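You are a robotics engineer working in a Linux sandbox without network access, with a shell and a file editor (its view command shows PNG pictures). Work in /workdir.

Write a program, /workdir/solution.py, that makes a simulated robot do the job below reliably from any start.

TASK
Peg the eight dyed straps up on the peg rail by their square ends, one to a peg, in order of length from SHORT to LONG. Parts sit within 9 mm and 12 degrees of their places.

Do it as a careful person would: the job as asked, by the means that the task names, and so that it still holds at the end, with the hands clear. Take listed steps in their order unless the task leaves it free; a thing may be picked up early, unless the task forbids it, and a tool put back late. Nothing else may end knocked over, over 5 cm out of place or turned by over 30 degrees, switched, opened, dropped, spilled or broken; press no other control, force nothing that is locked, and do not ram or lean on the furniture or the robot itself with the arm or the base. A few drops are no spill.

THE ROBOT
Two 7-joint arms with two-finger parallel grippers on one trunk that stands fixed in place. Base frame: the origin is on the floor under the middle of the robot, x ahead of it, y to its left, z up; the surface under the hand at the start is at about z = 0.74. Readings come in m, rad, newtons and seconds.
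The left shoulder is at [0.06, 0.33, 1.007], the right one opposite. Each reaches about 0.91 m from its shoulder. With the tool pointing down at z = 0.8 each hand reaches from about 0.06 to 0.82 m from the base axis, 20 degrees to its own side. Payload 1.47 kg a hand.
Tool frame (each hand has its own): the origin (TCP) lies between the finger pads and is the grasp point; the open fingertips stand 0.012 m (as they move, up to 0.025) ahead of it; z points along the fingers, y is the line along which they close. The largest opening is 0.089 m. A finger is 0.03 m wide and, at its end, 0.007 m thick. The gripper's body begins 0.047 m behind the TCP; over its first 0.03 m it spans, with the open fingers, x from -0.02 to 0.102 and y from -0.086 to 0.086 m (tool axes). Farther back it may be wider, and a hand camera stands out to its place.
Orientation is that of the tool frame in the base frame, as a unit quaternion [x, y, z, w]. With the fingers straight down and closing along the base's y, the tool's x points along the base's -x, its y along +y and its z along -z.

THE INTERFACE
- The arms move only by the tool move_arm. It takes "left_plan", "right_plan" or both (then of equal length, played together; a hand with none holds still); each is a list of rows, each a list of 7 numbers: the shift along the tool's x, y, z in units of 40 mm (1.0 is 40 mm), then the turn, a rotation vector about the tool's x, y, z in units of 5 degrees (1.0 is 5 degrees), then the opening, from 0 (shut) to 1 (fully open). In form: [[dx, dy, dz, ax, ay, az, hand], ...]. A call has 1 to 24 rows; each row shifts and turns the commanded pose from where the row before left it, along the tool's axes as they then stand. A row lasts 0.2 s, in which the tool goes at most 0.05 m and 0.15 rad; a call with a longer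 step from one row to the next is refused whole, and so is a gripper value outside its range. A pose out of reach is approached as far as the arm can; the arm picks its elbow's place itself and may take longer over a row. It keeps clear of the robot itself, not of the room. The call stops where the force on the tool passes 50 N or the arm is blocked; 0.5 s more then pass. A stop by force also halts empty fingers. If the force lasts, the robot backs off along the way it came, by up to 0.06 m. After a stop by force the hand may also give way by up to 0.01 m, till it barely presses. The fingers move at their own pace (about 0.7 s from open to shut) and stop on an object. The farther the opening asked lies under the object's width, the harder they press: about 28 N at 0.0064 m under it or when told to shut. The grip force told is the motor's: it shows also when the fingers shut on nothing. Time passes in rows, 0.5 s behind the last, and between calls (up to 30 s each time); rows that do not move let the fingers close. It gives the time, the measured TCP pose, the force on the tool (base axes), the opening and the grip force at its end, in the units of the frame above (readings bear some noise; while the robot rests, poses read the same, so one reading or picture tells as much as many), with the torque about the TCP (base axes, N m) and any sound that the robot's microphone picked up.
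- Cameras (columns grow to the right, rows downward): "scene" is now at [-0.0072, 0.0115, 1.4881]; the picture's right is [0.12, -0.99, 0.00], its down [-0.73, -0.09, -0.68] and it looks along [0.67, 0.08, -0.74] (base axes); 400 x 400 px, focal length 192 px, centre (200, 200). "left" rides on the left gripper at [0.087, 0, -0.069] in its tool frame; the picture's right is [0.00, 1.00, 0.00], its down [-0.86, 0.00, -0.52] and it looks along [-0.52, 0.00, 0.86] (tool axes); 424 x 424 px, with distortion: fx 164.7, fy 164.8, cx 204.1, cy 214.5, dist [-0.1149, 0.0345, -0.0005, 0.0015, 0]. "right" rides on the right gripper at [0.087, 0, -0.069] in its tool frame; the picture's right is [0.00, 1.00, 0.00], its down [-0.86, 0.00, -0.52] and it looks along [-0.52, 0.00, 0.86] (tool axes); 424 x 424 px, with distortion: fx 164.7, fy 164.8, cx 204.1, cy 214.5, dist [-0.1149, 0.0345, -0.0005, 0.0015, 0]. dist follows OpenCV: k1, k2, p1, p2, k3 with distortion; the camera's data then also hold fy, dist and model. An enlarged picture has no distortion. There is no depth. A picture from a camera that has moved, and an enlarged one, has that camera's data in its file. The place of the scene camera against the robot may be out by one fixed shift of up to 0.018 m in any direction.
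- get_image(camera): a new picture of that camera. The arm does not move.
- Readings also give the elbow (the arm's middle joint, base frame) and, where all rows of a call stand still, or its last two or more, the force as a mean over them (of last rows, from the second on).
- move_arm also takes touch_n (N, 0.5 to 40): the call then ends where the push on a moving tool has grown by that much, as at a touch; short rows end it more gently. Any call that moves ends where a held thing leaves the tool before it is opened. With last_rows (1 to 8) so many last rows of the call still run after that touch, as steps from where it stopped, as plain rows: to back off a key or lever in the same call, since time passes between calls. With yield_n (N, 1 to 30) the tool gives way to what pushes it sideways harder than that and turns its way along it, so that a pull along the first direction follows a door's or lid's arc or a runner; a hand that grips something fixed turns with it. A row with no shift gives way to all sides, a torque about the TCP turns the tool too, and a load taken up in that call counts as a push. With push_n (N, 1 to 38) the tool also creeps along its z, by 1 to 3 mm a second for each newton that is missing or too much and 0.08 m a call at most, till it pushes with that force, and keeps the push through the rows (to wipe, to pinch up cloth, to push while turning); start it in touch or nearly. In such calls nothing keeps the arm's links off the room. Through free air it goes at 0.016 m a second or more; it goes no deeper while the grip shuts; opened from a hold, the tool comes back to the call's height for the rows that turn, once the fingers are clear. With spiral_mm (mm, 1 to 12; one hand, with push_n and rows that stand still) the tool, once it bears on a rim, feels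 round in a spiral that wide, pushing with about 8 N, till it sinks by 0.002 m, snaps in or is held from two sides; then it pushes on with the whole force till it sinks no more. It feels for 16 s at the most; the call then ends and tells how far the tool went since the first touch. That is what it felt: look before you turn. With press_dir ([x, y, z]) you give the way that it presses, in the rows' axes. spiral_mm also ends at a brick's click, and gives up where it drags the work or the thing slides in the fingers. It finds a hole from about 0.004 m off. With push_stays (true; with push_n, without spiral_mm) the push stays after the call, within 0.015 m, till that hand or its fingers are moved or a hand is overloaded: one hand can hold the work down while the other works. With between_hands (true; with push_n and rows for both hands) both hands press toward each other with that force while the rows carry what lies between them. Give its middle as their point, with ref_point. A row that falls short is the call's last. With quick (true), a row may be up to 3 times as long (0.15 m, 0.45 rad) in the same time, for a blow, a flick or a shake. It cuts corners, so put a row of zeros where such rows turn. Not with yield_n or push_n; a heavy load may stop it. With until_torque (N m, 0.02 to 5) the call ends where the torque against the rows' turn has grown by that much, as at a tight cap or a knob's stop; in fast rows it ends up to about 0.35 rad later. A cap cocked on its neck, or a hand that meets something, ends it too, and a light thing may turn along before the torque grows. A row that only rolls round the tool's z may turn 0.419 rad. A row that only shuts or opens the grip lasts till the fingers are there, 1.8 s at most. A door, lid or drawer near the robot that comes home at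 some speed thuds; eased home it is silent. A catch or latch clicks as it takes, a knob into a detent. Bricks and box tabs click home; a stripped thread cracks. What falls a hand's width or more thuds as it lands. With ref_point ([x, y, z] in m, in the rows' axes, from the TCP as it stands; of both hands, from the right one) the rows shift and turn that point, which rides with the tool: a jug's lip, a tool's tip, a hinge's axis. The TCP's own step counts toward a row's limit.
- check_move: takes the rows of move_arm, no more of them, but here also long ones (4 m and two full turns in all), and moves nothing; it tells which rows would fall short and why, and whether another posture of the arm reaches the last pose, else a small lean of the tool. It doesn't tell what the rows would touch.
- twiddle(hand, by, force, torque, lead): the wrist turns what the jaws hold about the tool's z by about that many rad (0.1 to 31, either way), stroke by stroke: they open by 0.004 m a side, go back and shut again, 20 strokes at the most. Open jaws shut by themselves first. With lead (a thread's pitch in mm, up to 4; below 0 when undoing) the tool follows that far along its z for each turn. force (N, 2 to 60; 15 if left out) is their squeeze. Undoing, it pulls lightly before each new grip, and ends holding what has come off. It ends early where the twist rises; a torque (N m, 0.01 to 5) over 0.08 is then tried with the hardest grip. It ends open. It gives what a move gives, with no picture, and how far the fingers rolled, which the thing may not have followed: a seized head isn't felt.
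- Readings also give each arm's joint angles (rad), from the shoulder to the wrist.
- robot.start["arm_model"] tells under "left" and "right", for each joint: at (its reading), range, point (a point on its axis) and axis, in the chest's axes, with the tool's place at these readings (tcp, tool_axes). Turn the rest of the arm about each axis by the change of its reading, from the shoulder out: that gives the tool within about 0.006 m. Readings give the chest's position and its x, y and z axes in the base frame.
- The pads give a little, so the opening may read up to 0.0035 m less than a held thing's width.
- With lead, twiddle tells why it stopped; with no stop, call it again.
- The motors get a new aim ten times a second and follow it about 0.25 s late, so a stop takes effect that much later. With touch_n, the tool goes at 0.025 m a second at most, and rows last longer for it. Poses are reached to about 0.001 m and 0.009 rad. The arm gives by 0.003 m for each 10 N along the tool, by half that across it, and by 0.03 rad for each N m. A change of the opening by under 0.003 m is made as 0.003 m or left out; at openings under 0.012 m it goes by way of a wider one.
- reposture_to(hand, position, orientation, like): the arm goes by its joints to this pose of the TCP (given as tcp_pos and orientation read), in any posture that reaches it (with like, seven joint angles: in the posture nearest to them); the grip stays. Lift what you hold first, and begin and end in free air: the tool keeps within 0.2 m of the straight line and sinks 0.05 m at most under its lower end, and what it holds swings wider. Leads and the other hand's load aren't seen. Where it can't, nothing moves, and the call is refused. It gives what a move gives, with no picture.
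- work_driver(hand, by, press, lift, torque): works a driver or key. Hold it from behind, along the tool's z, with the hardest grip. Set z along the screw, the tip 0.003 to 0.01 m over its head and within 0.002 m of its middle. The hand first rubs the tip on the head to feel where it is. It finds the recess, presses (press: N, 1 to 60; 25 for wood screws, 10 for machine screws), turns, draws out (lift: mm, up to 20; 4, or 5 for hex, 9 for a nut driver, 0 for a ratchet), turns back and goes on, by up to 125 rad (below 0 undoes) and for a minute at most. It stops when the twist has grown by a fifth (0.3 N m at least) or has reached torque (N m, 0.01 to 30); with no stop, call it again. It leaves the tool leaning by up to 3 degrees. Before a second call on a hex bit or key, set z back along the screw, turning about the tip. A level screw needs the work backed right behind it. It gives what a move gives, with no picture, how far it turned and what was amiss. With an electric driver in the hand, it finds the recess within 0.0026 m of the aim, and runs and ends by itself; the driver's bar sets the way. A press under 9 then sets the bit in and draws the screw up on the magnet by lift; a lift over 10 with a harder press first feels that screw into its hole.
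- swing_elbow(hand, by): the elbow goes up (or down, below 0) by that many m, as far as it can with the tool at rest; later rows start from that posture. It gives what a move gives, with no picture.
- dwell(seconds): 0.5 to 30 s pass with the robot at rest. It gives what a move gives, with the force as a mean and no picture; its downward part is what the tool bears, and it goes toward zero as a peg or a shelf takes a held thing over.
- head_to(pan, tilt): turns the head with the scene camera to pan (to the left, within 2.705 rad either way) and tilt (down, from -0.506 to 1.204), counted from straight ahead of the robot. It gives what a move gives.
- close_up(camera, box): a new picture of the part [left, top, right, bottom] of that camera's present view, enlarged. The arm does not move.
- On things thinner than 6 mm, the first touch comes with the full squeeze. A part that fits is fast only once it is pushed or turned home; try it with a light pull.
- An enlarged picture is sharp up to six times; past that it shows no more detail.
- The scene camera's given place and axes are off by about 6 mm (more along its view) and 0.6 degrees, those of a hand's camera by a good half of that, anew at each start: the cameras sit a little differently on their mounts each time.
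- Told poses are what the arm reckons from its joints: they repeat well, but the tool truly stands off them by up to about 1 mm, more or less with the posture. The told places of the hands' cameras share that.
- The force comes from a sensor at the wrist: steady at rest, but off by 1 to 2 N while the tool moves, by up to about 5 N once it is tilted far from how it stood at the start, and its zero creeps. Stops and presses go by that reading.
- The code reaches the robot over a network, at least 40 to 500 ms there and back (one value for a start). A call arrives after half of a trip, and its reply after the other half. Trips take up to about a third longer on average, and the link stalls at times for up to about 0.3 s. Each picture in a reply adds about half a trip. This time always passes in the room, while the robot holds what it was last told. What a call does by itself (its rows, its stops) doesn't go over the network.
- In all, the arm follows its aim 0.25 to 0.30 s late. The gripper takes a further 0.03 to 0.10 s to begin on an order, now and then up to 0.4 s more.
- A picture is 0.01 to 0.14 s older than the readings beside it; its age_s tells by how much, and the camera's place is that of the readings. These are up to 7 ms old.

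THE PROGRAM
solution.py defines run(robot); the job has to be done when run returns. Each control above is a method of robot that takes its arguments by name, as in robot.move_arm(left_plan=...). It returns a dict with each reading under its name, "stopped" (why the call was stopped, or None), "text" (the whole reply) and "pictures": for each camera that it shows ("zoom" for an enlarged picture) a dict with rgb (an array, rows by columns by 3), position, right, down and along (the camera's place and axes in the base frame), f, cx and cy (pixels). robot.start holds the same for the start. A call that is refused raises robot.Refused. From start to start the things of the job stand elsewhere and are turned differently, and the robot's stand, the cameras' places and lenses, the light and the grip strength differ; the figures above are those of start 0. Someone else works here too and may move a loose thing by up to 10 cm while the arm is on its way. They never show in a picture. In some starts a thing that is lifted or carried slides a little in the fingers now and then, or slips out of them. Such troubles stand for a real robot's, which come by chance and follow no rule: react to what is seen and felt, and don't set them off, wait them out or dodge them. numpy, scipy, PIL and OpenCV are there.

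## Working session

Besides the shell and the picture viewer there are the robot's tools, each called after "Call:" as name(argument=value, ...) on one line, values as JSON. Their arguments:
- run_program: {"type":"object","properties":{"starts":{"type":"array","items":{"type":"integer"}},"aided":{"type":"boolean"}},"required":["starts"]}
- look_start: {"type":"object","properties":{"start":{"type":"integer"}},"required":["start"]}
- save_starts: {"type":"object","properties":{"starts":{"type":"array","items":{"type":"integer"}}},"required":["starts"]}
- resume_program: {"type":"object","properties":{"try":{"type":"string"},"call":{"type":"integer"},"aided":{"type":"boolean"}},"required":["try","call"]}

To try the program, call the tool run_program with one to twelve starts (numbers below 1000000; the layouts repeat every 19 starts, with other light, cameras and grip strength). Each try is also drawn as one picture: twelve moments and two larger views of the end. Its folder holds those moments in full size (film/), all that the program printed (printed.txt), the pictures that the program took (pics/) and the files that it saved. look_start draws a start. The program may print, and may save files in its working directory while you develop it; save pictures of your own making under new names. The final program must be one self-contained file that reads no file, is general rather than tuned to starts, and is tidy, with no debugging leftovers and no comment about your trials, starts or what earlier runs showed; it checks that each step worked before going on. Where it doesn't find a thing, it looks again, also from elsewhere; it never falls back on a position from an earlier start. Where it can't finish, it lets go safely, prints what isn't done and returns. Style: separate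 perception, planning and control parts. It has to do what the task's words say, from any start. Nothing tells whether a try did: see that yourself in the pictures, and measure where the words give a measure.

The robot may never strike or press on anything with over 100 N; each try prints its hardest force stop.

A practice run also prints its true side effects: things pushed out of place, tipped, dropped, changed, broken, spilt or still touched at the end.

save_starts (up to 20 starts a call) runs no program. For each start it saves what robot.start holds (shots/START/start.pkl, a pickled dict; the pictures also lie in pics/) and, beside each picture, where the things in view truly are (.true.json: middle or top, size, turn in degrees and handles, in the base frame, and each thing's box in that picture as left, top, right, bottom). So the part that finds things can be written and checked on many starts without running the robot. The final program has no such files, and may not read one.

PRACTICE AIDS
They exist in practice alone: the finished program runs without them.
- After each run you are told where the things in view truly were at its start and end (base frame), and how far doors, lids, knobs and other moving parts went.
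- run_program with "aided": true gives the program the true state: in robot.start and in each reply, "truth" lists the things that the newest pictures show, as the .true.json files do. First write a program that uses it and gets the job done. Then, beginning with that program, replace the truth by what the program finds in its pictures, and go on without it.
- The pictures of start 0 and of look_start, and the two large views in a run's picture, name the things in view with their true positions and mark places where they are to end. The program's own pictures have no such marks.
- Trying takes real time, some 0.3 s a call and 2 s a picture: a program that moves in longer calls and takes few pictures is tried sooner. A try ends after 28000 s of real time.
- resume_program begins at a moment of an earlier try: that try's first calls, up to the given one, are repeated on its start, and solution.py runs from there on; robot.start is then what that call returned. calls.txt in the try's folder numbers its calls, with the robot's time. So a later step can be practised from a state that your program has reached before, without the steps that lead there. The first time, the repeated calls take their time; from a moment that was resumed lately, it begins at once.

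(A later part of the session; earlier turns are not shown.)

```bash
cd /workdir; cat dev/src/c_plan.py dev/src/d_ctl.py
```

```text
# ======================================================================================= planning

PARK = np.array([0.1, -0.8, 0.0, 2.2, 0.0, 1.6, -2.2])
LIMIT_MARGIN = 0.2
TRANSIT_GAP, WORK_GAP = 0.025, 0.004
FINGER_BALLS = 6
PRESS_GAP, TOUCH_OVERRUN = 0.007, 0.0017      # before a peg's tail, and past it once it is felt
PRESS_STROKE, PRESS_TRAVEL = 0.016, 0.0105    # asked of the arm, and needed at the peg's tail
STRETCHED, MOST_INWARD = 0.5, 0.98            # the elbow's bend, and its swivel

# Leans that take a hand in under the rail, and whether its camera is then on top.
LOW_HOLDS = [(0, False), (0.35, False), (0.6, False), (0.6, True), (0.8, True), (0.95, True)]


def hand_balls(opening):
    """Balls (x, y, z, radius) that cover a hand, in its tool frame; the fingers come first."""
    half = opening / 2
    paired = [(0.011, half + 0.003, 0.020, 0.005), (-0.011, half + 0.003, 0.020, 0.005),
              (0, half + 0.002, -0.002, 0.015), (0, half + 0.015, -0.028, 0.018),
              (0, 0.043 + 0.6 * half, -0.048, 0.015), (0, 0.026, -0.072, 0.032),
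              (0, 0.022, -0.10, 0.036), (0, 0.012, -0.135, 0.042), (0, 0.04, -0.17, 0.016),
              (-0.046, 0.015, -0.092, 0.017), (-0.046, 0.015, -0.112, 0.017),
              (0.086, 0.007, -0.078, 0.018)]
    single = [(0.058, 0, -0.105, 0.016), (0, 0, -0.17, 0.044), (0, 0, -0.21, 0.044),
              (0, 0, -0.255, 0.047)]
    return np.array([(x, y * s, z, r) for x, y, z, r in paired for s in (1, -1)] + single)


class Arm:
    """Kinematics and bulk of one arm. Postures are rows of seven joint angles."""

    def __init__(self, start, hand):
        model = start["arm_model"][hand]
        chest = np.array(start["chest position"])
        self.side = SIDE[hand]
        self.at = np.array(model["at"])
        self.low, self.high = np.array(model["range"]).T
        self.points = np.array(model["point"]) + chest
        self.axes = unit(np.array(model["axis"]))
        self.cross = [np.cross(np.eye(3), axis) for axis in self.axes]
        self.tool = Pose(model["tcp"] + chest,
                         Rotation.from_matrix(np.transpose(model["tool_axes"])).as_matrix())

    def forward(self, q):
        """Tool positions, tool axes, joint points and joint axes of the postures."""
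        R, t = np.tile(np.eye(3), (len(q), 1, 1)), np.zeros((len(q), 3))
        points, axes = np.zeros((2, len(q), 7, 3))
        for i, cross in enumerate(self.cross):
            points[:, i], axes[:, i] = R @ self.points[i] + t, R @ self.axes[i]
            angle = (q[:, i] - self.at[i])[:, None, None]
            R = R @ (np.eye(3) + np.sin(angle) * cross + (1 - np.cos(angle)) * (cross @ cross))
            t = points[:, i] - R @ self.points[i]
        return R @ self.tool.p + t, R @ self.tool.R, points, axes

    def pose(self, posture):
        p, R = self.forward(posture[None])[:2]
        return Pose(p[0], R[0])

    def solve(self, pose, q, rounds):
        """The postures nearest to q that reach the pose, and which of them do."""
        low, high = self.low + LIMIT_MARGIN, self.high - LIMIT_MARGIN
        for _ in range(rounds):
            p, R, points, axes = self.forward(q)
            D = pose.R @ R.transpose(0, 2, 1)
            spin = (D - D.transpose(0, 2, 1))[:, (2, 0, 1), (1, 2, 0)]
            spin = unit(spin) * np.arctan2(norm(spin), np.einsum("nii->n", D) - 1)[:, None]
            error = np.c_[pose.p - p, 0.3 * spin]
            J = np.concatenate([np.cross(axes, p[:, None] - points), 0.3 * axes], 2)
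            damping = (1e-6 + 0.02 * norm(error) ** 2)[:, None, None] * np.eye(6)
            step = J @ np.linalg.solve(J.transpose(0, 2, 1) @ J + damping, error[..., None])
            step /= np.maximum(1, 2 * abs(step).max(1, keepdims=True))
            q = np.clip(q + step[..., 0], low, high)
        return q, norm(error) < 5e-4

    def swivel(self, q):
        """How far the elbow is swung outward from upright, about the line to the wrist."""
        shoulder, elbow, wrist = self.forward(q)[2][:, (1, 3, 4)].transpose(1, 0, 2)
        line = unit(wrist - shoulder)
        up = unit(UP - line * line[:, 2:])
        return self.side * np.arctan2(*((elbow - shoulder) * [np.cross(up, line), up]).sum(2))

    def balls(self, q, carried):
        """Centres and radii of balls over the tool (given in its frame) and then the links."""
        p, R, points, axes = self.forward(q)
        shoulder, upper, elbow, wrist = points[:, 1:5].transpose(1, 0, 2)
        fore = axes[:, 4] * ((elbow - wrist) * axes[:, 4]).sum(1, keepdims=True)
        a, b, c = (axes[:, 1::2] * self.side).transpose(1, 0, 2)
        links = [(wrist + 0.058 * c, 0.048), (wrist - 0.012 * c, 0.05),
                 (wrist + 0.15 * fore + 0.058 * c, 0.048), (wrist + 0.3 * fore + 0.015 * c, 0.052),
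                 (wrist + 0.47 * fore, 0.05), (wrist + 0.63 * fore + 0.02 * b, 0.058),
                 ((elbow + wrist) / 2 + 0.35 * fore + 0.06 * b, 0.06), (elbow + 0.065 * b, 0.06),
                 (elbow, 0.06), (0.2 * shoulder + 0.8 * upper, 0.06),
                 (0.45 * shoulder + 0.55 * upper - 0.03 * a, 0.062),
                 (0.7 * shoulder + 0.3 * upper - 0.07 * a, 0.065), (shoulder - 0.075 * a, 0.07),
                 (shoulder, 0.075), (shoulder - 0.1 * UP, 0.08), (shoulder - 0.2 * UP, 0.08)]
        on_tool = p[:, None] + carried[:, :3] @ R.transpose(0, 2, 1)
        centres = np.concatenate([on_tool, np.stack([centre for centre, _ in links], 1)], 1)
        return centres, np.r_[carried[:, 3], [radius for _, radius in links]]


def furniture(rail, hung, lying):
    """The frame and the boxes (low corner, high corner) in it that the arms keep off."""
    if rail is None:
        return Pose(), np.array([[(0.5, -2, 0), (2, 2, 1.08)], [(-1, 0.62, 0), (2, 2, 2)],
                                 [(-1, -2, 0), (2, -0.62, 2)]])
    end, table = (COUNT - 1) / 2 * PEG_PITCH, TABLE - rail.pose.p[2]
    boxes = [[(0.002, -end - 0.1, -0.022), (0.03, end + 0.1, 0.03)], [(0.16, -2, -1), (2, 2, 1)]]
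    for s in (1, -1):
        boxes += [[(-0.002, s * (end + 0.032), -1), (0.04, s * (end + 0.072), 0)],
                  [(-0.24, s * (end + 0.032), -1), (0, s * (end + 0.072), table + 0.015)],
                  [(-2, s * 0.72, -1), (2, s * 2, 1)]]
    if lying:
        ends = rail.pose.inverse() @ np.vstack([strap.at([0, 1]) for strap in lying])
        boxes.append([ends.min(0) - (0.01, 0.03, 1), ends.max(0) + (0.01, 0.03, 0.001)])
    for index in range(COUNT):
        y = end - index * PEG_PITCH
        boxes.append([(PEG_TAIL[0], y - 0.007, PEG_TIP[1]), (0.012, y + 0.007, PEG_TAIL[1])])
        if index in hung:
            boxes.append([(-0.004, y - 0.012, SEAT[1] - hung[index]), (0.002, y + 0.012, 0)])
    return rail.pose, np.sort(boxes, 1)


class Space:
    """What one arm may do, with what it holds, among the furniture and beside the other arm."""

    def __init__(self, arms, hand, other_posture, obstacles, opening=OPENING, load=None):
        self.arm, (self.frame, self.boxes) = arms[hand], obstacles
        self.random = np.random.default_rng(0)
        self.carried = hand_balls(opening)
        self.working = FINGER_BALLS
        self.loaded = load is not None
        if self.loaded:
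            spine = load.at(np.linspace(0.03, 0.97, 8))
            self.carried = np.r_[np.c_[spine, np.full(len(spine), 0.014)], self.carried]
            self.working += len(spine)
        centres, radii = arms[OTHER[hand]].balls(other_posture[None], hand_balls(OPENING))
        mast = [(-0.04, 0, z) for z in np.arange(0.8, 1.6, 0.1)]
        self.others, self.other_radii = np.r_[centres[0], mast], np.r_[radii, [0.1] * len(mast)]

    def gap(self, q, at_work=False):
        """The least clearance of each posture. At work, fingers and load may touch things."""
        centres, radii = self.arm.balls(q, self.carried[self.working if at_work else 0:])
        gap = centres[..., 2] - TABLE
        local = self.frame.inverse() @ centres
        for low, high in self.boxes:
            gap = np.minimum(gap, norm(local - np.clip(local, low, high)))
        squares = ((centres ** 2).sum(2)[..., None] - 2 * centres @ self.others.T
                   + (self.others ** 2).sum(1))
        gap = np.minimum(gap, (np.sqrt(abs(squares)) - self.other_radii).min(2) - 0.008)
        own = norm(centres[:, :-12, None] - centres[:, None, -7:]) - radii[-7:]
        gap[:, :-12] = np.minimum(gap[:, :-12], own.min(2))
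        elbow_room = 0.15 * (self.arm.swivel(q) + MOST_INWARD)
        return np.minimum((gap - radii)[:, :-3].min(1), elbow_room)

    def trace(self, q, poses):
        """Follow straight tool moves from postures q at poses[0]: the last postures and a cost."""
        cost = np.zeros(len(q))
        for start, end in zip(poses[:1] + poses, poses):
            if np.isinf(cost).all():
                break
            steps = int(norm(end.p - start.p) / 0.04 + norm(start.turn_to(end)) / 0.2) + 1
            for share in np.arange(1, steps + 1) / steps:
                before = q
                q, reached = self.arm.solve(start.toward(end, share), q, 5)
                gap = self.gap(q, at_work=True)
                spare = np.minimum(q - self.arm.low, self.arm.high - q)
                strain = (12 * (np.clip(0.6 - spare, 0, 1) ** 2).sum(1) + 2 * norm(q - before)
                          + 3 * np.clip(1 - gap / 0.04, 0, 1) ** 2)
                cost = np.where(reached & (gap > WORK_GAP), np.maximum(cost, strain), np.inf)
        return q, cost

    def postures(self, poses):
        """All ways to make these straight moves: first postures, last postures and costs."""
        seeds = np.random.default_rng(0).uniform([-0.5, -0.6, -1.8, 0.8, -2.6, -1.2, -2.8],
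                                                 [2.2, 1.5, 1.2, 2.6, 2.6, 1.8, 2.8], (80, 7))
        first, reached = self.arm.solve(poses[0], seeds, 30)
        first = first[reached]
        last, cost = self.trace(first, poses)
        good = np.isfinite(cost)
        return first[good], last[good], cost[good]

    def way_out(self, posture):
        """A tool pose close by that has more room, if this posture has hardly any; else None."""
        here, best, most = self.arm.pose(posture), None, self.gap(posture[None])[0]
        ways = [-here.R[:, 2], *product((-1, 0), (-1, 0, 1), (0, 1))] if most < WORK_GAP else []
        for way in ways:
            pose = here.moved(0.02 * unit(np.array(way)))
            q, reached = self.arm.solve(pose, posture[None], 6)
            if reached[0] and self.gap(q)[0] > most + 0.001:
                best, most = pose, self.gap(q)[0]
        return best

    def path(self, start, goal):
        """Postures from start to goal with free straight joint moves between them, or None."""
        ends = np.array([start, goal])
        margin = min(TRANSIT_GAP, self.gap(ends).min() - 0.002)
        tools = self.arm.forward(ends)[0]
        slack = 0.07 if self.loaded else 0.25

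        def reach(a, b):
            """The postures from a toward b that are free, and whether that is all of them."""
            q = np.linspace(a, b, int(abs(b - a).max() / 0.04) + 2)
            p = self.arm.forward(q)[0]
            near = ((p > tools.min(0) - slack) & (p < tools.max(0) + slack)).all(1)
            free = near & (self.gap(q) > margin)
            return (q, True) if free.all() else (q[:max(free.argmin(), 1)], False)

        def shortened(route):
            dense = np.vstack([np.linspace(a, b, 5)[1:] for a, b in zip(route, route[1:])])
            result = [start]
            while len(dense):
                k = next((k for k in range(len(dense) - 1, 0, -1)
                          if reach(result[-1], dense[k])[1]), 0)
                result.append(dense[k])
                dense = dense[k + 1:]
            return result

        if reach(start, goal)[1]:
            return [start, goal]
        random, first, last = self.random, self.arm.pose(start), self.arm.pose(goal)
        trees = [[[start]], [[goal]]]
        for attempt in range(300):
            share, spread = random.uniform(), min(1.0, 0.15 + attempt / 100)
            aim = first.toward(last, share).moved(random.normal([-0.03, 0, 0.03], 0.1) * spread)
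            seed = start + share * (goal - start) + random.normal(0, spread, 7)
            target = self.arm.solve(aim @ turned(*random.normal(0, spread / 2, 3)), seed[None], 6)
            target, routes = target[0][0], [None, None]
            for k in (0, 1) if attempt % 2 else (1, 0):
                route = min(trees[k], key=lambda route: norm(route[-1] - target))
                free, joined = reach(route[-1], target)
                target = free[-1 if joined else 2 * len(free) // 3]
                routes[k] = route + [target]
                trees[k].append(routes[k])
            if joined:
                return shortened(routes[0] + routes[1][-2::-1])
        return None


@dataclass
class Grasp:
    """A hold on a strap's edges, so far from its square end. The tool leans toward the point (or
    away, if below 0), and has its camera on the point's side unless reversed."""
    station: float
    lean: float
    reverse: bool = False

    def on(self, strap):
        """The tool's pose in the strap's frame, with the fingertips as deep as the table lets."""
        bite = np.clip((strap.pose @ [self.station, 0, 0])[2] - TABLE, 0.0015, 0.011)
        reach = (bite - FINGER_WIDTH / 2 * abs(np.sin(self.lean))) / np.cos(self.lean)
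        return (Pose([self.station, 0, 0]) @ turned(y=-self.lean) @ turned(z=np.pi * self.reverse)
                @ Pose([0, 0, reach - FINGER_AHEAD]))


@dataclass
class Carry:
    """A way to move a strap, to its peg or else its slot, and the posture to begin in."""
    cost: float
    hand: str
    grasp: Grasp
    to_peg: bool
    posture: np.ndarray

    def grasps(self, length):
        """Its grasp, then others a little farther along the strap, either way."""
        stations = self.grasp.station + np.array([-0.018, 0.018, -0.036, 0.036])
        least = least_station(length) if self.to_peg else 0.012
        return [self.grasp] + [replace(self.grasp, station=station) for station in stations
                               if least < station < length - 0.04]


def least_station(length):
    """A hold nearer to the square end leaves the peg no room, or the point out of view."""
    return max(0.04, length - 0.125)


def centred(held):
    """A strap, in the tool's frame, once the closing fingers have set it straight between them."""
    along, across = unit(held.pose.R[:, 0] * (1, 0, 1)), (0, np.sign(held.pose.R[1, 1]), 0)
    axes = np.column_stack([along, across, np.cross(along, across)])
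    return replace(held, pose=Pose(held.pose.p * (1, 0, 1), axes))


def fetch_moves(rail, strap, tool):
    """Tool poses: looking at the strap, over it, at it, lifted, drawn out from the rail, clear."""
    at = strap.pose @ tool
    over = at.moved(0.025 * UP)
    hover = at.moved(rail.shift(-np.clip(rail.depth(at.p) + 0.12, 0, 0.2), 0, 0.07))
    under = np.clip(rail.depth(np.r_[strap.at([0, 1]), [at.p + rail.shift(0.06)]]).max() + 0.06,
                    0, None)
    drawn = over.moved(rail.shift(-under))
    return [hover, over, at, over, drawn, drawn.moved(0.06 * UP)]


def hang_moves(rail, peg, held):
    """Tool poses: before the peg, lowered, under it, in it, upright in it, withdrawn.
    A strap that was taken with a lean goes in aslant, which keeps the wrist off the table."""
    lean = np.arcsin(-held.pose.R[2, 0])
    upright = rail.seat(peg) @ held.pose.inverse()
    aslant = rail.seat(peg) @ turned(y=np.clip(0.6 * lean, 0, 0.2)) @ held.pose.inverse()
    way_in = [(-0.05, 0.01), (-0.035, -0.027), (-0.004, -0.027), (-0.002, 0)]
    return ([aslant.moved(rail.shift(ahead, 0, up)) for ahead, up in way_in]
            + [upright.moved(rail.shift(-0.001)), upright.moved(rail.shift(-0.06, 0, 0.015))])


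def press_moves(rail, peg, side, swing, dip):
    """Tool poses of the shut hand, camera uppermost: waiting, near the peg's tail, pressing it."""
    R = (rail.pose @ turned(z=-side * swing) @ turned(y=np.pi / 2 + dip) @ turned(z=np.pi)).R
    edge = [0, -side * (FINGER_THICKNESS - 0.001), FINGER_AHEAD + 0.001]
    touching = Pose(rail.peg(peg, PEG_TAIL) - R @ edge, R)
    return [touching.moved(rail.shift(-0.035, 0, 0.01) - 0.03 * R[:, 2]),
            touching.moved(rail.shift(-PRESS_GAP)), touching.moved(rail.shift(PRESS_STROKE))]


def plan_carries(spaces, postures, rail, strap, peg, slot):
    """Ways to carry a strap, the best first: to its peg, then, for one that lies awkwardly, back
    to its slot on the rest."""
    def carries(grasps, to_peg):
        for hand, grasp in product(HANDS, grasps):
            tool = grasp.on(strap)
            first, last, cost = spaces[hand].postures(fetch_moves(rail, strap, tool))
            if not len(first):
                continue
            stage, _, delivery = spaces[hand].postures(
                hang_moves(rail, peg, replace(strap, pose=tool.inverse())) if to_peg
                else fetch_moves(rail, slot, tool)[::-1])
            if len(stage):
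                cost += 0.15 * norm(first - postures[hand]) + 2 * (last[:, 3] < STRETCHED)
                cost += (delivery + 0.5 * norm(last[:, None] - stage)).min(1) + 2 * abs(grasp.lean)
                yield Carry(cost.min(), hand, grasp, to_peg, first[cost.argmin()])

    middle, raised = strap.length / 2 - 0.008, strap.at(0.5)[2] > TABLE + REST_HEIGHT / 2
    grasps = [Grasp(middle, lean) for lean in np.radians([0, 8, 15, 22] if raised else [0])]
    yield from sorted(carries(grasps, True), key=lambda carry: carry.cost)
    grasps = [Grasp(station, sign * lean, reverse != (sign < 0)) for station, sign, (lean, reverse)
              in product((middle, strap.length - 0.038, 0.02), (1, -1), LOW_HOLDS)]
    if not strap.is_near(slot):
        yield from sorted(carries(grasps, False), key=lambda carry: carry.cost)


def behind_rest(slot, strap):
    """How far a strap lies behind the rest that has this slot."""
    away = slot.pose.R[:, 0] * np.sign(slot.pose.R[0, 0])
    return ((strap.at([0, 1]) - slot.at(0.5)) @ away).min() - REST_DEPTH / 2


def drag_way(rail, spot, room, others):
    """How to drag a spot of a strap: out from under the rail and away from the stand's feet, but
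    within the room behind the rest and short of the other straps."""
    left = (rail.pose.inverse() @ spot)[1]
    from_foot = left - np.sign(left) * SIGN_OFFSET
    aside = 0.035 * np.sign(from_foot) * (abs(from_foot) < 0.07)
    for other in others:
        ahead, beside, _ = ((other.at(np.linspace(0, 1, 9)) - spot) @ rail.pose.R).T
        room = (-ahead - 0.04).min(initial=room, where=(ahead < 0) & (abs(beside - aside) < 0.06))
    return rail.shift(-max(min(rail.depth(spot) + 0.1, room), 0.01), aside)


def plan_drag(spaces, rail, strap, slot, others):
    """A way to drag a fallen strap into the open with the fingertips, turning its point to the
    robot: the hand, its first posture and its poses, of which the third and fourth touch."""
    heading = rail.pose.R.T @ strap.pose.R[:, 0]
    askew = np.arctan2(heading[1], -heading[0])
    for most, station, swing, (lean, reverse), hand in product(
            (1.1, 0.6, 0), (strap.length - 0.022, strap.length / 2, 0.015), (0, 0.4, -0.4),
            LOW_HOLDS[1:], HANDS):
        spot, turn = strap.pose @ [station, 0, 0], np.clip(1.4 * askew, -most, most)
        way = drag_way(rail, spot, behind_rest(slot, strap) - STRAP_WIDTH / 2, others)
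        first, last = (Strap(Pose(point, rail.pose.R) @ turned(z=yaw) @ turned(y=np.pi), 0)
                       for point, yaw in ((spot, swing - turn / 2), (spot + way, swing + turn / 2)))
        tool = Grasp(-TIP_CORNER[0] / np.cos(lean), lean, reverse).on(first)
        moves = fetch_moves(rail, first, tool)[:3] + fetch_moves(rail, last, tool)[2::-1]
        postures, _, cost = spaces[hand].postures(moves)
        if len(postures):
            return hand, postures[(cost + 0.3 * norm(postures - PARK)).argmin()], moves
    return None


def plan_press(space, rail, peg):
    """The tool poses that press a peg open and the posture to begin them in, or None."""
    toward = rail.pose.R.T @ (rail.peg(peg) - space.arm.points[0])
    outstretched = np.degrees(np.arctan2(-space.arm.side * toward[1], toward[0])), 14
    best, least = None, np.inf
    for place, (swing, dip) in enumerate([(35, 25), (45, 30), (35, 40), (55, 40), outstretched]):
        poses = press_moves(rail, peg, space.arm.side, *np.radians([swing, dip]))
        first, _, cost = space.postures(poses if dip > 14 else poses[:2])
        cost += 0.3 * norm(first - PARK) + 0.5 * place
        if len(first) and cost.min() < least:
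            best, least = (poses, first[cost.argmin()]), cost.min()
    return best


def distinct(straps, lengths):
    """One sighting of each strap: the first that is of one of these lengths, or else the first."""
    straps = sorted(straps, key=lambda strap: all(abs(strap.length - length) > SAME_LENGTH
                                                  for length in lengths))
    return [strap for k, strap in enumerate(straps)
            if not any(other.covers(strap.at([0.4, 0.6])) for other in straps[:k])]


def rank(straps, pegs):
    """The length that belongs in each peg, unless the straps' order is in doubt."""
    lengths = sorted(strap.length for strap in straps[:COUNT])
    if len(lengths) < COUNT or np.diff(lengths).min() < SAME_LENGTH:
        return {}
    return dict(zip(pegs, lengths))


def assign(straps, lengths):
    """For each peg, the strap that seems to be of its length; a fallen one may be foreshortened."""
    pegs = list(lengths)
    errors = np.subtract.outer([strap.length for strap in straps], list(lengths.values()))
    errors = np.minimum(abs(errors) / (5 * SAME_LENGTH), 1)
    return {pegs[j]: replace(straps[i], length=lengths[pegs[j]])
            for i, j in zip(*linear_sum_assignment(errors)) if errors[i, j] < 1}

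# ======================================================================================== control

STRIDES = (0.9, 0.45, 0.2, 0.2)    # of the joints in one step; the shortest is all but straight
HEAD_TILT = 0.85
TEST_PULL = 0.0035
DRAG_OPENING, DRAG_PRESS = 0.0125, 0.002
TRIES = 16                         # for each strap


class Body:
    """The robot's moves, readings and cameras."""

    def __init__(self, robot):
        self.robot, self.reading = robot, robot.start
        self.arms = {hand: Arm(robot.start, hand) for hand in HANDS}
        self.aim = {hand: self.pose(hand) for hand in HANDS}
        self.opening = {hand: min(self.width(hand), FULL_OPENING) for hand in HANDS}
        self.cameras = {name: View(picture) for name, picture in robot.start["pictures"].items()}
        self.mount = {hand: self.pose(hand).inverse() @ self.cameras[hand].pose for hand in HANDS}
        self.correction = {name: Pose() for name in self.cameras}

    def pose(self, hand):
        return Pose(self.reading[hand + "_tcp_pos"],
                    Rotation.from_quat(self.reading[hand + "_orientation"]).as_matrix())

    def posture(self, hand):
        return np.array(self.reading[hand + "_joint angles"])

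    def force(self, hand):
        return np.array(self.reading[hand + "_contact_force"])

    def width(self, hand):
        return self.reading[hand + "_grip_width"]

    def is_laden(self, hand):
        return self.opening[hand] == 0 and self.width(hand) > STRAP_THICKNESS / 2

    def call(self, control, **arguments):
        try:
            return getattr(self.robot, control)(**arguments)
        except self.robot.Refused as refusal:
            raise Setback(f"{control} was refused: {refusal}") from None

    def rest(self):
        self.reading = self.call("dwell", seconds=0.5)

    def grip(self, hand, opening):
        self.opening[hand] = opening
        row = [0.0] * 6 + [opening / FULL_OPENING]
        self.reading = self.call("move_arm", **{hand + "_plan": [row]})

    def move(self, hand, goal, pace=0.015, touch=None):
        """Move the tool straight, by pace in a row. Tells whether it went all the way."""
        start = self.aim[hand]
        way, turn = goal.p - start.p, start.turn_to(goal)
        count = min(24, int(max(norm(way) / pace, norm(turn) / (4 * pace))) + 1)
        rows = [[*(way @ start.toward(goal, k / count).R / count / 0.04).tolist(),
                 *(np.degrees(turn) / count / 5).tolist(), self.opening[hand] / FULL_OPENING]
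                for k in range(count)]
        guard = {"touch_n": touch} if touch else {}
        laden = self.is_laden(hand)
        self.reading = self.call("move_arm", **{hand + "_plan": rows}, **guard)
        if laden and not self.is_laden(hand):
            self.aim[hand] = self.pose(hand)
            raise Setback("the strap slipped from the fingers")
        if not self.reading["stopped"]:
            self.aim[hand] = goal
            return True
        share = (self.pose(hand).p - start.p) @ way / max(way @ way, 1e-9)
        on_line = touch and norm(way) > 0.005
        self.aim[hand] = start.toward(goal, share) if on_line else self.pose(hand)
        return False

    def shift(self, hand, by, **how):
        return self.move(hand, self.aim[hand].moved(by), **how)

    def glide(self, hand, poses, **how):
        for pose in poses:
            if not self.move(hand, pose, **how):
                raise Setback(f"the {hand} hand was stopped: {self.reading['stopped']}")

    def is_in(self, hand, posture):
        postures = np.array([self.posture(hand), posture])
        now, wanted = self.arms[hand].balls(postures, hand_balls(OPENING))[0]
        return norm(now - wanted).max() < 0.04

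    def follow(self, hand, path, stride):
        """Go by the joints through these postures. Tells whether the arm kept to them."""
        for start, end in zip(path, path[1:]):
            for posture in np.linspace(start, end, int(abs(end - start).max() / stride) + 2)[1:]:
                goal = self.arms[hand].pose(posture)
                try:
                    self.reading = self.call(
                        "reposture_to", hand=hand, position=goal.p.tolist(), like=posture.tolist(),
                        orientation=Rotation.from_matrix(goal.R).as_quat().tolist())
                except Setback:
                    if stride > min(STRIDES):
                        return False
                    self.move(hand, goal)
                self.aim[hand] = self.pose(hand) if self.reading["stopped"] else goal
                if self.reading["stopped"]:
                    raise Setback(f"the {hand} arm was stopped: {self.reading['stopped']}")
                if not self.is_in(hand, posture):
                    return False
        return True

    def turn_head(self, pan, tilt):
        self.reading = self.call("head_to", pan=pan, tilt=tilt)
        self.cameras["scene"] = View(self.call("get_image", camera="scene")["pictures"]["scene"])

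    def look(self, name, points, margin=8):
        """An enlarged view that takes in these points, with a margin in pixels."""
        camera = self.cameras[name]
        if name in HANDS:
            camera.pose = self.pose(name) @ self.mount[name]
        told = camera.pose @ self.correction[name].inverse() @ camera.pose.inverse() @ points
        pixels, size = camera.pixels(told).reshape(-1, 2), len(camera.rgb)
        low, high = np.clip([pixels.min(0) - margin, pixels.max(0) + margin], 0, size)
        side = int(max((high - low).max(), size / 6))
        left, top = np.clip((low + high - side) / 2, 0, size - side).astype(int).tolist()
        reply = self.call("close_up", camera=name, box=[left, top, left + side, top + side])
        return View(reply["pictures"]["zoom"], self.correction[name])
```

```bash
cd /workdir; cat dev/src/e_job.py; cat dev/fault1.py; cat dev/ed.py
```

```text
class Job:
    """The steps of the job; each checks its outcome and raises Setback where that is amiss."""

    def __init__(self, robot):
        self.body = Body(robot)
        self.rail = None
        self.pegs = range(COUNT)    # from SHORT to LONG
        self.lengths = {}           # by peg: the length of the strap that belongs in it
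        self.lying = {}             # by peg: where that strap was last seen lying
        self.hung = {}              # by peg: the length of the strap in it
        self.slots = {}             # by peg: where its strap lay at first
        self.held = None            # the strap last taken, in the tool's frame
        self.attempts = [0] * COUNT
        self.setbacks = [0] * COUNT  # in a row

    # ---------------------------------------------------------------------------- getting about

    def space(self, hand, other_posture=None, opening=OPENING, load=None):
        if other_posture is None:
            other_posture = self.body.posture(OTHER[hand])
        obstacles = furniture(self.rail, self.hung, [*self.slots.values(), *self.lying.values()])
        return Space(self.body.arms, hand, other_posture, obstacles, opening, load)

    def travel(self, hand, posture):
        """Go to a posture by a free way; where the arm strays, plan anew with shorter steps."""
        body = self.body
        space = self.space(hand, None, body.width(hand), self.held if body.is_laden(hand) else None)
        for _ in range(4):
            if pose := space.way_out(body.posture(hand)):
                body.shift(hand, pose.p - space.arm.pose(body.posture(hand)).p, touch=8)
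        for stride in STRIDES:
            path = space.path(body.posture(hand), posture)
            if path and body.follow(hand, path, stride):
                return
        raise Setback(f"no free way for the {hand} arm")

    def reach(self, hand, poses):
        """Go to the first of these poses in the easiest posture to go on through the others.
        Tells whether there is one."""
        postures, _, cost = self.space(hand).postures(poses)
        if len(postures):
            cost += 0.5 * norm(postures - self.body.posture(hand))
            self.travel(hand, postures[cost.argmin()])
        return len(postures) > 0

    def park(self, *hands):
        for hand in hands:
            if not self.body.is_in(hand, PARK):
                self.travel(hand, PARK)

    def rehearse(self, hand, poses):
        """The posture that these straight moves would end in, or None if they are not free."""
        posture = self.body.posture(hand)
        last, cost = self.space(hand).trace(posture[None], [self.body.pose(hand)] + poses)
        return last[0] if np.isfinite(cost[0]) else None

    # ---------------------------------------------------------------------------------- looking

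    def sight_rail(self):
        """Find the rail with the head's camera."""
        body = self.body
        for pan, nod in product((0, 0.35, -0.35), (0, -0.25)):
            body.turn_head(pan, HEAD_TILT + nod)
            ahead = turned(z=pan) @ [(0.55 - nod, y, 1.03) for y in (0.42, -0.42)]
            rail = find_rail(body.look("scene", ahead))
            if rail:
                ends = [rail.peg(-1.8), rail.peg(COUNT + 0.8)]
                self.rail = fit_rail([body.look("scene", ends, 3)], rail)
            if self.rail:
                return
        raise Setback("the peg rail was not found")

    def measure_rail(self):
        """Look at the rail from close by with each hand: this places it, sets the cameras right
        and shows which end is SHORT."""
        body, rough = self.body, self.rail
        for ahead, above, inset in ((-0.1, 0.055, 0), (-0.12, 0.08, 0.5), (-0.09, 0.04, -0.5)):
            views = {}
            for hand in HANDS:
                peg = (COUNT - 1) / 2 - SIDE[hand] * (2 - inset)
                pose = Pose(rough.peg(peg, (ahead, above)), (rough.pose @ turned(y=2.1)).R)
                if not self.reach(hand, [pose]):
                    continue
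                tool, body.correction[hand] = body.pose(hand), Pose()
                fingers = tool @ [(0.015, 0.035, 0.025), (0.015, -0.035, 0.025), (-0.015, 0, -0.02)]
                correction = mount_correction(body.look(hand, fingers, 5), tool, body.width(hand))
                if correction:
                    body.correction[hand] = correction
                    views[hand] = body.look(hand, [rough.peg(peg + SIDE[hand] * inward)
                                                   for inward in (-3.1 - inset, 1.3)])
                self.park(hand)
            rail = fit_rail(views.values(), rough) if len(views) == len(HANDS) else None
            short = rail and sum(SIDE[hand] * read_sign(views[hand], rail, SIDE[hand])
                                 for hand in HANDS)
            if rail and abs(short) > 0.2:
                self.rail, self.pegs = rail, range(COUNT)[::1 if short > 0 else -1]
                error = (rail.pose.p - rough.pose.p) @ body.cameras["scene"].pose.R
                body.correction["scene"] = Pose(error)
                return
        raise Setback("the pegs and their signs were not made out")

    def scan_table(self, camera, aheads, lefts):
        """The straps that a camera shows on the table, in tiles between these lines."""
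        height = TABLE + REST_HEIGHT + STRAP_THICKNESS
        under_rail = np.r_[self.rail.pose.p[:2], height]
        tiles = [[under_rail + self.rail.shift(x, y) for x, y in product(xs, ys)]
                 for xs, ys in product(zip(aheads, aheads[1:]), zip(lefts, lefts[1:]))]
        views = [self.body.look(camera, tile, 2) for tile in tiles]
        span = max(np.ptp(aheads), np.ptp(lefts)) + 0.2
        view = Overhead(views, np.mean(tiles, (0, 1)), span)
        hung = [view.on_level(view.pixels(Strap(self.rail.seat(peg), length).at([0.85])), height)
                for peg, length in self.hung.items()]
        straps = [strap for strap in find_straps(view, height, LEVEL)
                  if self.rail.depth(strap.at(0.5)) < max(aheads)
                  and not any(map(strap.covers, hung))]
        lowered = [levelled(view, strap, 0) for strap in straps]
        return [low if self.has_fallen(low) else strap for strap, low in zip(straps, lowered)]

    def has_fallen(self, strap):
        """Whether a strap lies on the table behind the rest."""
        return any(behind_rest(slot, strap) > -0.01 for slot in self.slots.values())

    def scans(self):
        """The straps seen on the table, from one viewpoint after another."""
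        yield self.scan_table("scene", (-0.34, 0.12), (-0.3, 0, 0.3))
        yield self.scan_table("scene", (0.2, -0.1, -0.4), (-0.55, -0.18, 0.18, 0.55))
        for hand in HANDS:
            over = self.rail.pose @ turned(y=2.75).moved([-0.16, 0.1 * SIDE[hand], 0.03])
            if self.reach(hand, [over]):
                straps = self.scan_table(hand, (0.15, -0.1, -0.33), (-0.33, 0, 0.33))
                self.park(hand)
                yield straps

    def survey(self):
        """With the arms out of the way, see which straps hang and where the others lie."""
        rail = self.rail
        self.park(*HANDS)
        if any(self.attempts):
            view = self.body.look("scene", [rail.peg(-1), rail.peg(COUNT, (0, 0.03)),
                                            rail.peg(COUNT / 2, (0, -0.25))], 3)
            self.hung = {peg: length for peg, length in self.lengths.items()
                         if self.attempts[peg] and hangs(view, Strap(rail.seat(peg), length))}
        self.lying, straps = {}, []
        for seen in self.scans() if len(self.hung) < COUNT else ():
            straps = distinct(seen + straps, self.lengths.values())
            self.lengths = self.lengths or rank(straps, self.pegs)
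            self.lying = assign(straps, {peg: length for peg, length in self.lengths.items()
                                         if peg not in self.hung})
            if len(self.lying) + len(self.hung) == COUNT:
                break
        self.slots = self.lying | self.slots

    def see_lying(self, hand, expected):
        """How a strap lies, from close by; if need be, looking between wide open fingers."""
        body = self.body
        strap = find_lying(body.look(hand, expected.at([-0.2, 1.2]), 20), expected)
        if strap is None:
            body.grip(hand, FULL_OPENING)
            strap = find_lying(body.look(hand, expected.at([-0.4, 1.4]), 40), expected)
            body.grip(hand, OPENING)
        if strap is None:
            raise Setback("the strap no longer lies where it was seen")
        return strap

    def see_held(self, hand):
        """See how the strap sits in the hand now. Tells whether it was made out."""
        tool = self.body.pose(hand)
        expected = replace(self.held, pose=tool @ self.held.pose)
        view = self.body.look(hand, expected.at([-0.15, 1.5]), 15)
        seen = find_held(view, tool, expected) if self.body.is_laden(hand) else None
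        if seen:
            self.held = replace(seen, pose=tool.inverse() @ seen.pose)
        return seen is not None

    def take_aim(self, hand, peg):
        """The moves that hang the strap up, by how it sits in the hand now."""
        if not self.see_held(hand):
            raise Setback("the strap is not seen in the hand")
        if self.held.station(np.zeros(3)) < least_station(self.held.length):
            raise Setback("the strap slid too far in the fingers")
        return hang_moves(self.rail, peg, self.held)

    # --------------------------------------------------------------------------------- handling

    def straddle(self, hand, strap, grasps):
        """Lower the open fingers on either side of the strap. Where they land on something, try
        farther along it, and at last make do with their tips. Gives the moves that fetch it."""
        body = self.body
        for short, grasp in product((0.006, 0.013), grasps):
            moves = fetch_moves(self.rail, strap, grasp.on(strap))
            if self.rehearse(hand, moves[1:]) is None:
                continue
            body.glide(hand, moves[1:2])
            if not body.move(hand, moves[2], touch=4):
                body.shift(hand, 0.0005 * UP)
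            if norm(body.pose(hand).p - moves[2].p) < short:
                return moves
            body.glide(hand, moves[1:2])
        raise Setback("no room for the hand at the strap")

    def pick(self, hand, strap, moves):
        """Take the strap by its edges and lift it clear."""
        body = self.body
        try:
            body.grip(hand, 0)
            if abs(body.width(hand) - STRAP_WIDTH) > 0.004:
                raise Setback("the fingers missed the strap's edges")
            self.held = centred(replace(strap, pose=body.pose(hand).inverse() @ strap.pose))
            body.glide(hand, moves[3:])
        except Setback:
            self.put_down(hand, moves)
            raise

    def put_down(self, hand, moves):
        """Fetch backward: lay down whatever the hand holds, and take the hand away."""
        body = self.body
        if body.is_laden(hand):
            body.move(hand, moves[3])
            body.move(hand, moves[2], touch=4)
        body.grip(hand, OPENING)
        body.glide(hand, moves[1::-1])

    def lay(self, hand, peg, place):
        """Lay the held strap in a place, or nearly so. Tells whether the arm has room for that."""
        for along in (0, 0.025, 0.05):
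            moves = fetch_moves(self.rail, place.slid(along), self.held.pose.inverse())
            if self.reach(hand, moves[::-1]):
                self.body.glide(hand, moves[4:5])
                self.put_down(hand, moves)
                self.lying[peg] = place.slid(along)
                return True
        return False

    def let_go(self):
        """As a last resort, lower what a hand still holds until it touches, and release it."""
        body = self.body
        for hand in filter(body.is_laden, HANDS):
            here = body.pose(hand)
            body.shift(hand, (TABLE - here.p[2]) * UP, touch=4)
            body.grip(hand, OPENING)
            body.move(hand, here)

    def open_peg(self, hand, near):
        """Feel for the peg's tail and press it in; a stretched arm presses on by swinging.
        Gives how much farther off than expected the peg was felt."""
        body, rail = self.body, self.rail
        body.glide(hand, [near])
        if body.shift(hand, rail.shift(PRESS_GAP + 0.012), touch=3, pace=0.002):
            raise Setback("the peg's tail was not felt")
        touched = rail.depth(body.pose(hand).p)
        step = rail.shift(PRESS_STROKE)
        for _ in range(5):
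            body.shift(hand, step, touch=22)
            missing = PRESS_TRAVEL - (rail.depth(body.pose(hand).p) - touched)
            if missing < 0.001 or norm(body.force(hand)) > 25:
                break
            step = rail.shift(min(missing + 0.001, 0.004))
            if body.posture(hand)[3] < STRETCHED:
                reach = body.pose(hand).p - body.arms[hand].points[0]
                step[1] = -step[0] * reach[0] / reach[1]
        if missing > 0.003:
            raise Setback("the peg did not open")
        return touched - rail.depth(near.p) - PRESS_GAP - TOUCH_OVERRUN

    def insert(self, hand, moves, presses):
        """Raise the strap into the peg while the other hand holds that open, and let it shut.
        Where the strap's end meets a jaw, it is tried a little nearer and a little farther."""
        body, rail, helper = self.body, self.rail, OTHER[hand]
        try:
            felt = np.clip(self.open_peg(helper, presses[1]), -0.004, 0.006)
            self.rail = Rail(rail.pose.moved(rail.shift(felt)))
            for offset in (0, -0.004, 0.004, -0.008, 0.008):
                under, inside, upright = (pose.moved(rail.shift(felt + offset))
                                          for pose in moves[2:5])
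                body.glide(hand, [under])
                free = body.force(hand)[2]
                if (body.move(hand, inside, touch=6) and body.force(hand)[2] > free - 2.5
                        and any(body.move(hand, upright, touch=6) for _ in range(2))):
                    return
                body.glide(hand, [under])
            raise Setback("the strap did not go into the peg")
        finally:
            body.glide(helper, presses[1::-1], pace=0.008)

    def try_hold(self, hand, peg):
        """Make sure that the peg resists a light pull and that the strap sits well in it."""
        body = self.body
        body.rest()
        slack = body.force(hand)
        body.shift(hand, -TEST_PULL * UP)
        resistance = (body.force(hand) - slack)[2]
        body.shift(hand, TEST_PULL * UP)
        if resistance < 1:
            raise Setback("the peg does not hold the strap")
        wanted = replace(self.held, pose=self.rail.seat(peg)).at(0.5)
        if not self.see_held(hand) or norm(body.pose(hand) @ self.held.at(0.5) - wanted) > 0.007:
            raise Setback("the strap does not sit well in the peg")

    def hang(self, hand, peg):
        """From before the peg: get the strap pegged up, let it go and withdraw."""
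        body, helper = self.body, OTHER[hand]
        moves = self.take_aim(hand, peg)
        seated = self.rehearse(hand, moves[:5])
        press = seated is not None and plan_press(self.space(helper, seated, 0), self.rail, peg)
        if not press:
            raise Setback("no room for both hands at the peg")
        presses, posture = press
        body.grip(helper, 0)
        self.travel(helper, posture)
        body.glide(hand, moves[1:2])
        moves = self.take_aim(hand, peg)
        body.glide(hand, moves[2:3])
        try:
            self.insert(hand, moves, presses)
            self.try_hold(hand, peg)
        except Setback:
            body.move(hand, moves[2], touch=20)
            body.glide(hand, moves[:1], pace=0.008)
            raise
        body.grip(hand, OPENING)
        body.glide(hand, moves[5:])
        self.hung[peg] = self.held.length
        del self.lying[peg]
        pegged = replace(self.held, pose=self.rail.seat(peg))
        if not hangs(body.look(hand, pegged.at([-0.3, 1.15]), 15), pegged):
            raise Setback("the strap is not seen in its peg")

    def spaces(self):
        return {hand: self.space(hand, PARK) for hand in HANDS}

    def begin(self, hand, posture, opening):
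        self.park(OTHER[hand])
        self.body.grip(hand, opening)
        self.travel(hand, posture)

    def drag(self, peg):
        """Draw a fallen strap over the table, to where it is easier to take."""
        body, strap = self.body, self.lying[peg]
        others = [other for other in self.lying.values() if other is not strap]
        plan = plan_drag(self.spaces(), self.rail, strap, self.slots[peg], others)
        if plan is None:
            raise Setback("the strap lies out of reach")
        hand, posture, (_, over, down, dragged, *away) = plan
        self.begin(hand, posture, DRAG_OPENING)
        body.glide(hand, [over])
        if body.move(hand, down.moved(-0.003 * UP), touch=3, pace=0.003):
            raise Setback("the strap was not felt")
        height = body.aim[hand].p[2] - down.p[2] - DRAG_PRESS
        for pose in (down, dragged):
            body.move(hand, pose.moved(height * UP), touch=12)
        body.glide(hand, away)

    def approach(self, peg):
        """Bring a hand to a peg's strap, planning anew if that turns out to lie otherwise; after
        setbacks, by later plans. Gives the plan, or None if the strap cannot be taken there."""
        body = self.body
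        if self.setbacks[peg] % 3 == 2 and self.has_fallen(self.lying[peg]):
            return None
        for _ in range(3):
            expected = self.lying[peg]
            carries = plan_carries(self.spaces(), {hand: body.posture(hand) for hand in HANDS},
                                   self.rail, expected, peg, self.slots[peg])
            *_, carry = None, *islice(carries, self.setbacks[peg] // 2 + 1)
            if carry is None:
                break
            self.begin(carry.hand, carry.posture, OPENING)
            self.lying[peg] = self.see_lying(carry.hand, expected)
            if self.lying[peg].is_near(expected):
                break
        return carry

    def bring(self, peg, carry):
        """Fetch a peg's strap, and hang it up or lay it ready for that. If that goes wrong, the
        strap is laid where it was taken."""
        body, hand, strap, slot = self.body, carry.hand, self.lying[peg], self.slots[peg]
        moves = self.straddle(hand, strap, carry.grasps(strap.length))
        self.pick(hand, strap, moves)
        lifted = body.posture(hand)
        try:
            if carry.to_peg and self.reach(hand, hang_moves(self.rail, peg, self.held)):
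                self.hang(hand, peg)
            elif strap.is_near(slot) or not self.lay(hand, peg, slot):
                raise Setback("no room to carry the strap")
        except Setback:
            self.park(OTHER[hand])
            body.rest()
            if body.is_laden(hand):
                self.see_held(hand)
                if not self.lay(hand, peg, strap):
                    self.travel(hand, lifted)
                    body.glide(hand, moves[4:5])
                    self.put_down(hand, moves)
            raise

    def work(self):
        """The whole job. A strap that keeps giving trouble is left until the others hang."""
        for hand in HANDS:
            self.body.grip(hand, OPENING)
        self.park(*HANDS)
        self.sight_rail()
        self.measure_rail()
        self.survey()
        while waiting := [peg for peg in self.pegs
                          if peg in self.lying and self.attempts[peg] < TRIES]:
            peg = min(waiting, key=lambda peg: self.setbacks[peg] // 4 + self.attempts[peg] // 8)
            self.attempts[peg] += 1
            try:
                if carry := self.approach(peg):
                    self.bring(peg, carry)
                else:
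                    self.drag(peg)
                self.setbacks[peg] = 0
            except Setback as setback:
                print(f"Peg {peg + 1}: {setback}; looking again.")
                self.setbacks[peg] += 1
                self.let_go()
            if self.setbacks[peg] or carry is None or len(waiting) == 1:
                self.survey()


def run(robot):
    job = Job(robot)
    try:
        job.work()
    except Setback as setback:
        print(f"Cannot go on: {setback}.")
    empty = [peg + 1 for peg in range(COUNT) if peg not in job.hung]
    print(f"Not done: no strap hangs in pegs {empty}, counted from the left." if empty
          else "All straps hang in their pegs, from SHORT to LONG.")


_ap=Job.approach; _pick=Job.pick; _aim=Job.take_aim; _tr=Job.travel; _ins=Job.insert
def approach(s,peg):
    s.fault=FAULTS.pop(peg,('',)); s.aims=0
    if s.fault[0]=='moved': s.lying[peg]=replace(s.lying[peg],pose=s.lying[peg].pose.moved(s.fault[1]))
    return _ap(s,peg)
def slip(s,h):
    note('FAULT slip'); n=s.fault[2]; s.fault=('',); b=s.body
    b.reading=b.call('move_arm',**{h+'_plan':[[0]*6+[0.0225/0.089]]*n+[[0]*7]*3})
def insert(s,h,moves,presses):
    if s.fault[0]=='under':
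        a=s.body.aim[h]; s.body.move(h,Pose(a.p,(turned(x=s.fault[1],y=s.fault[2])@a).R)); drop(s,h); raise Setback('fault')
    if s.fault[:2]==('slip',3): slip(s,h)
    return _ins(s,h,moves,presses)
def drop(s,h): note('FAULT drop'); s.fault=('',); s.body.grip(h,0.026); s.body.rest(); s.body.grip(h,0)
def pick(s,h,strap,moves):
    _pick(s,h,strap,moves)
    if s.fault[0]=='slide':
        d=Pose([s.fault[1],0,0.013])@turned(y=np.radians(s.fault[2]))@Pose([0,0,-0.013]); note('FAULT',s.fault)
        note('true',fmt(s.held)); s.held=replace(s.held,pose=d@s.held.pose)
    if s.fault[0]=='lift': drop(s,h); raise Setback('fault')
def travel(s,h,q):
    if s.body.is_laden(h) and s.fault[0]=='mid':
        _tr(s,h,(q+s.body.posture(h))/2); drop(s,h); raise Setback('fault')
    return _tr(s,h,q)
def take_aim(s,h,peg):
    s.aims+=1
    if s.fault[0]=='stage': drop(s,h)
    if s.fault[:2]==('slip',s.aims): slip(s,h)
    return _aim(s,h,peg)
Job.approach,Job.pick,Job.take_aim,Job.travel,Job.insert=approach,pick,take_aim,travel,insert

def sub(p,*pairs):
    p='/workdir/dev/src/'+p; s=open(p).read()
    for a,b in pairs:
        assert s.count(a)==1,(p,a); s=s.replace(a,b)
    open(p,'w').write(s)
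def between(p,a,b,new):
    p='/workdir/dev/src/'+p; s=open(p).read(); i=s.index(a); j=s.index(b,i) if b else len(s)
    open(p,'w').write(s[:i]+new+s[j:])
```

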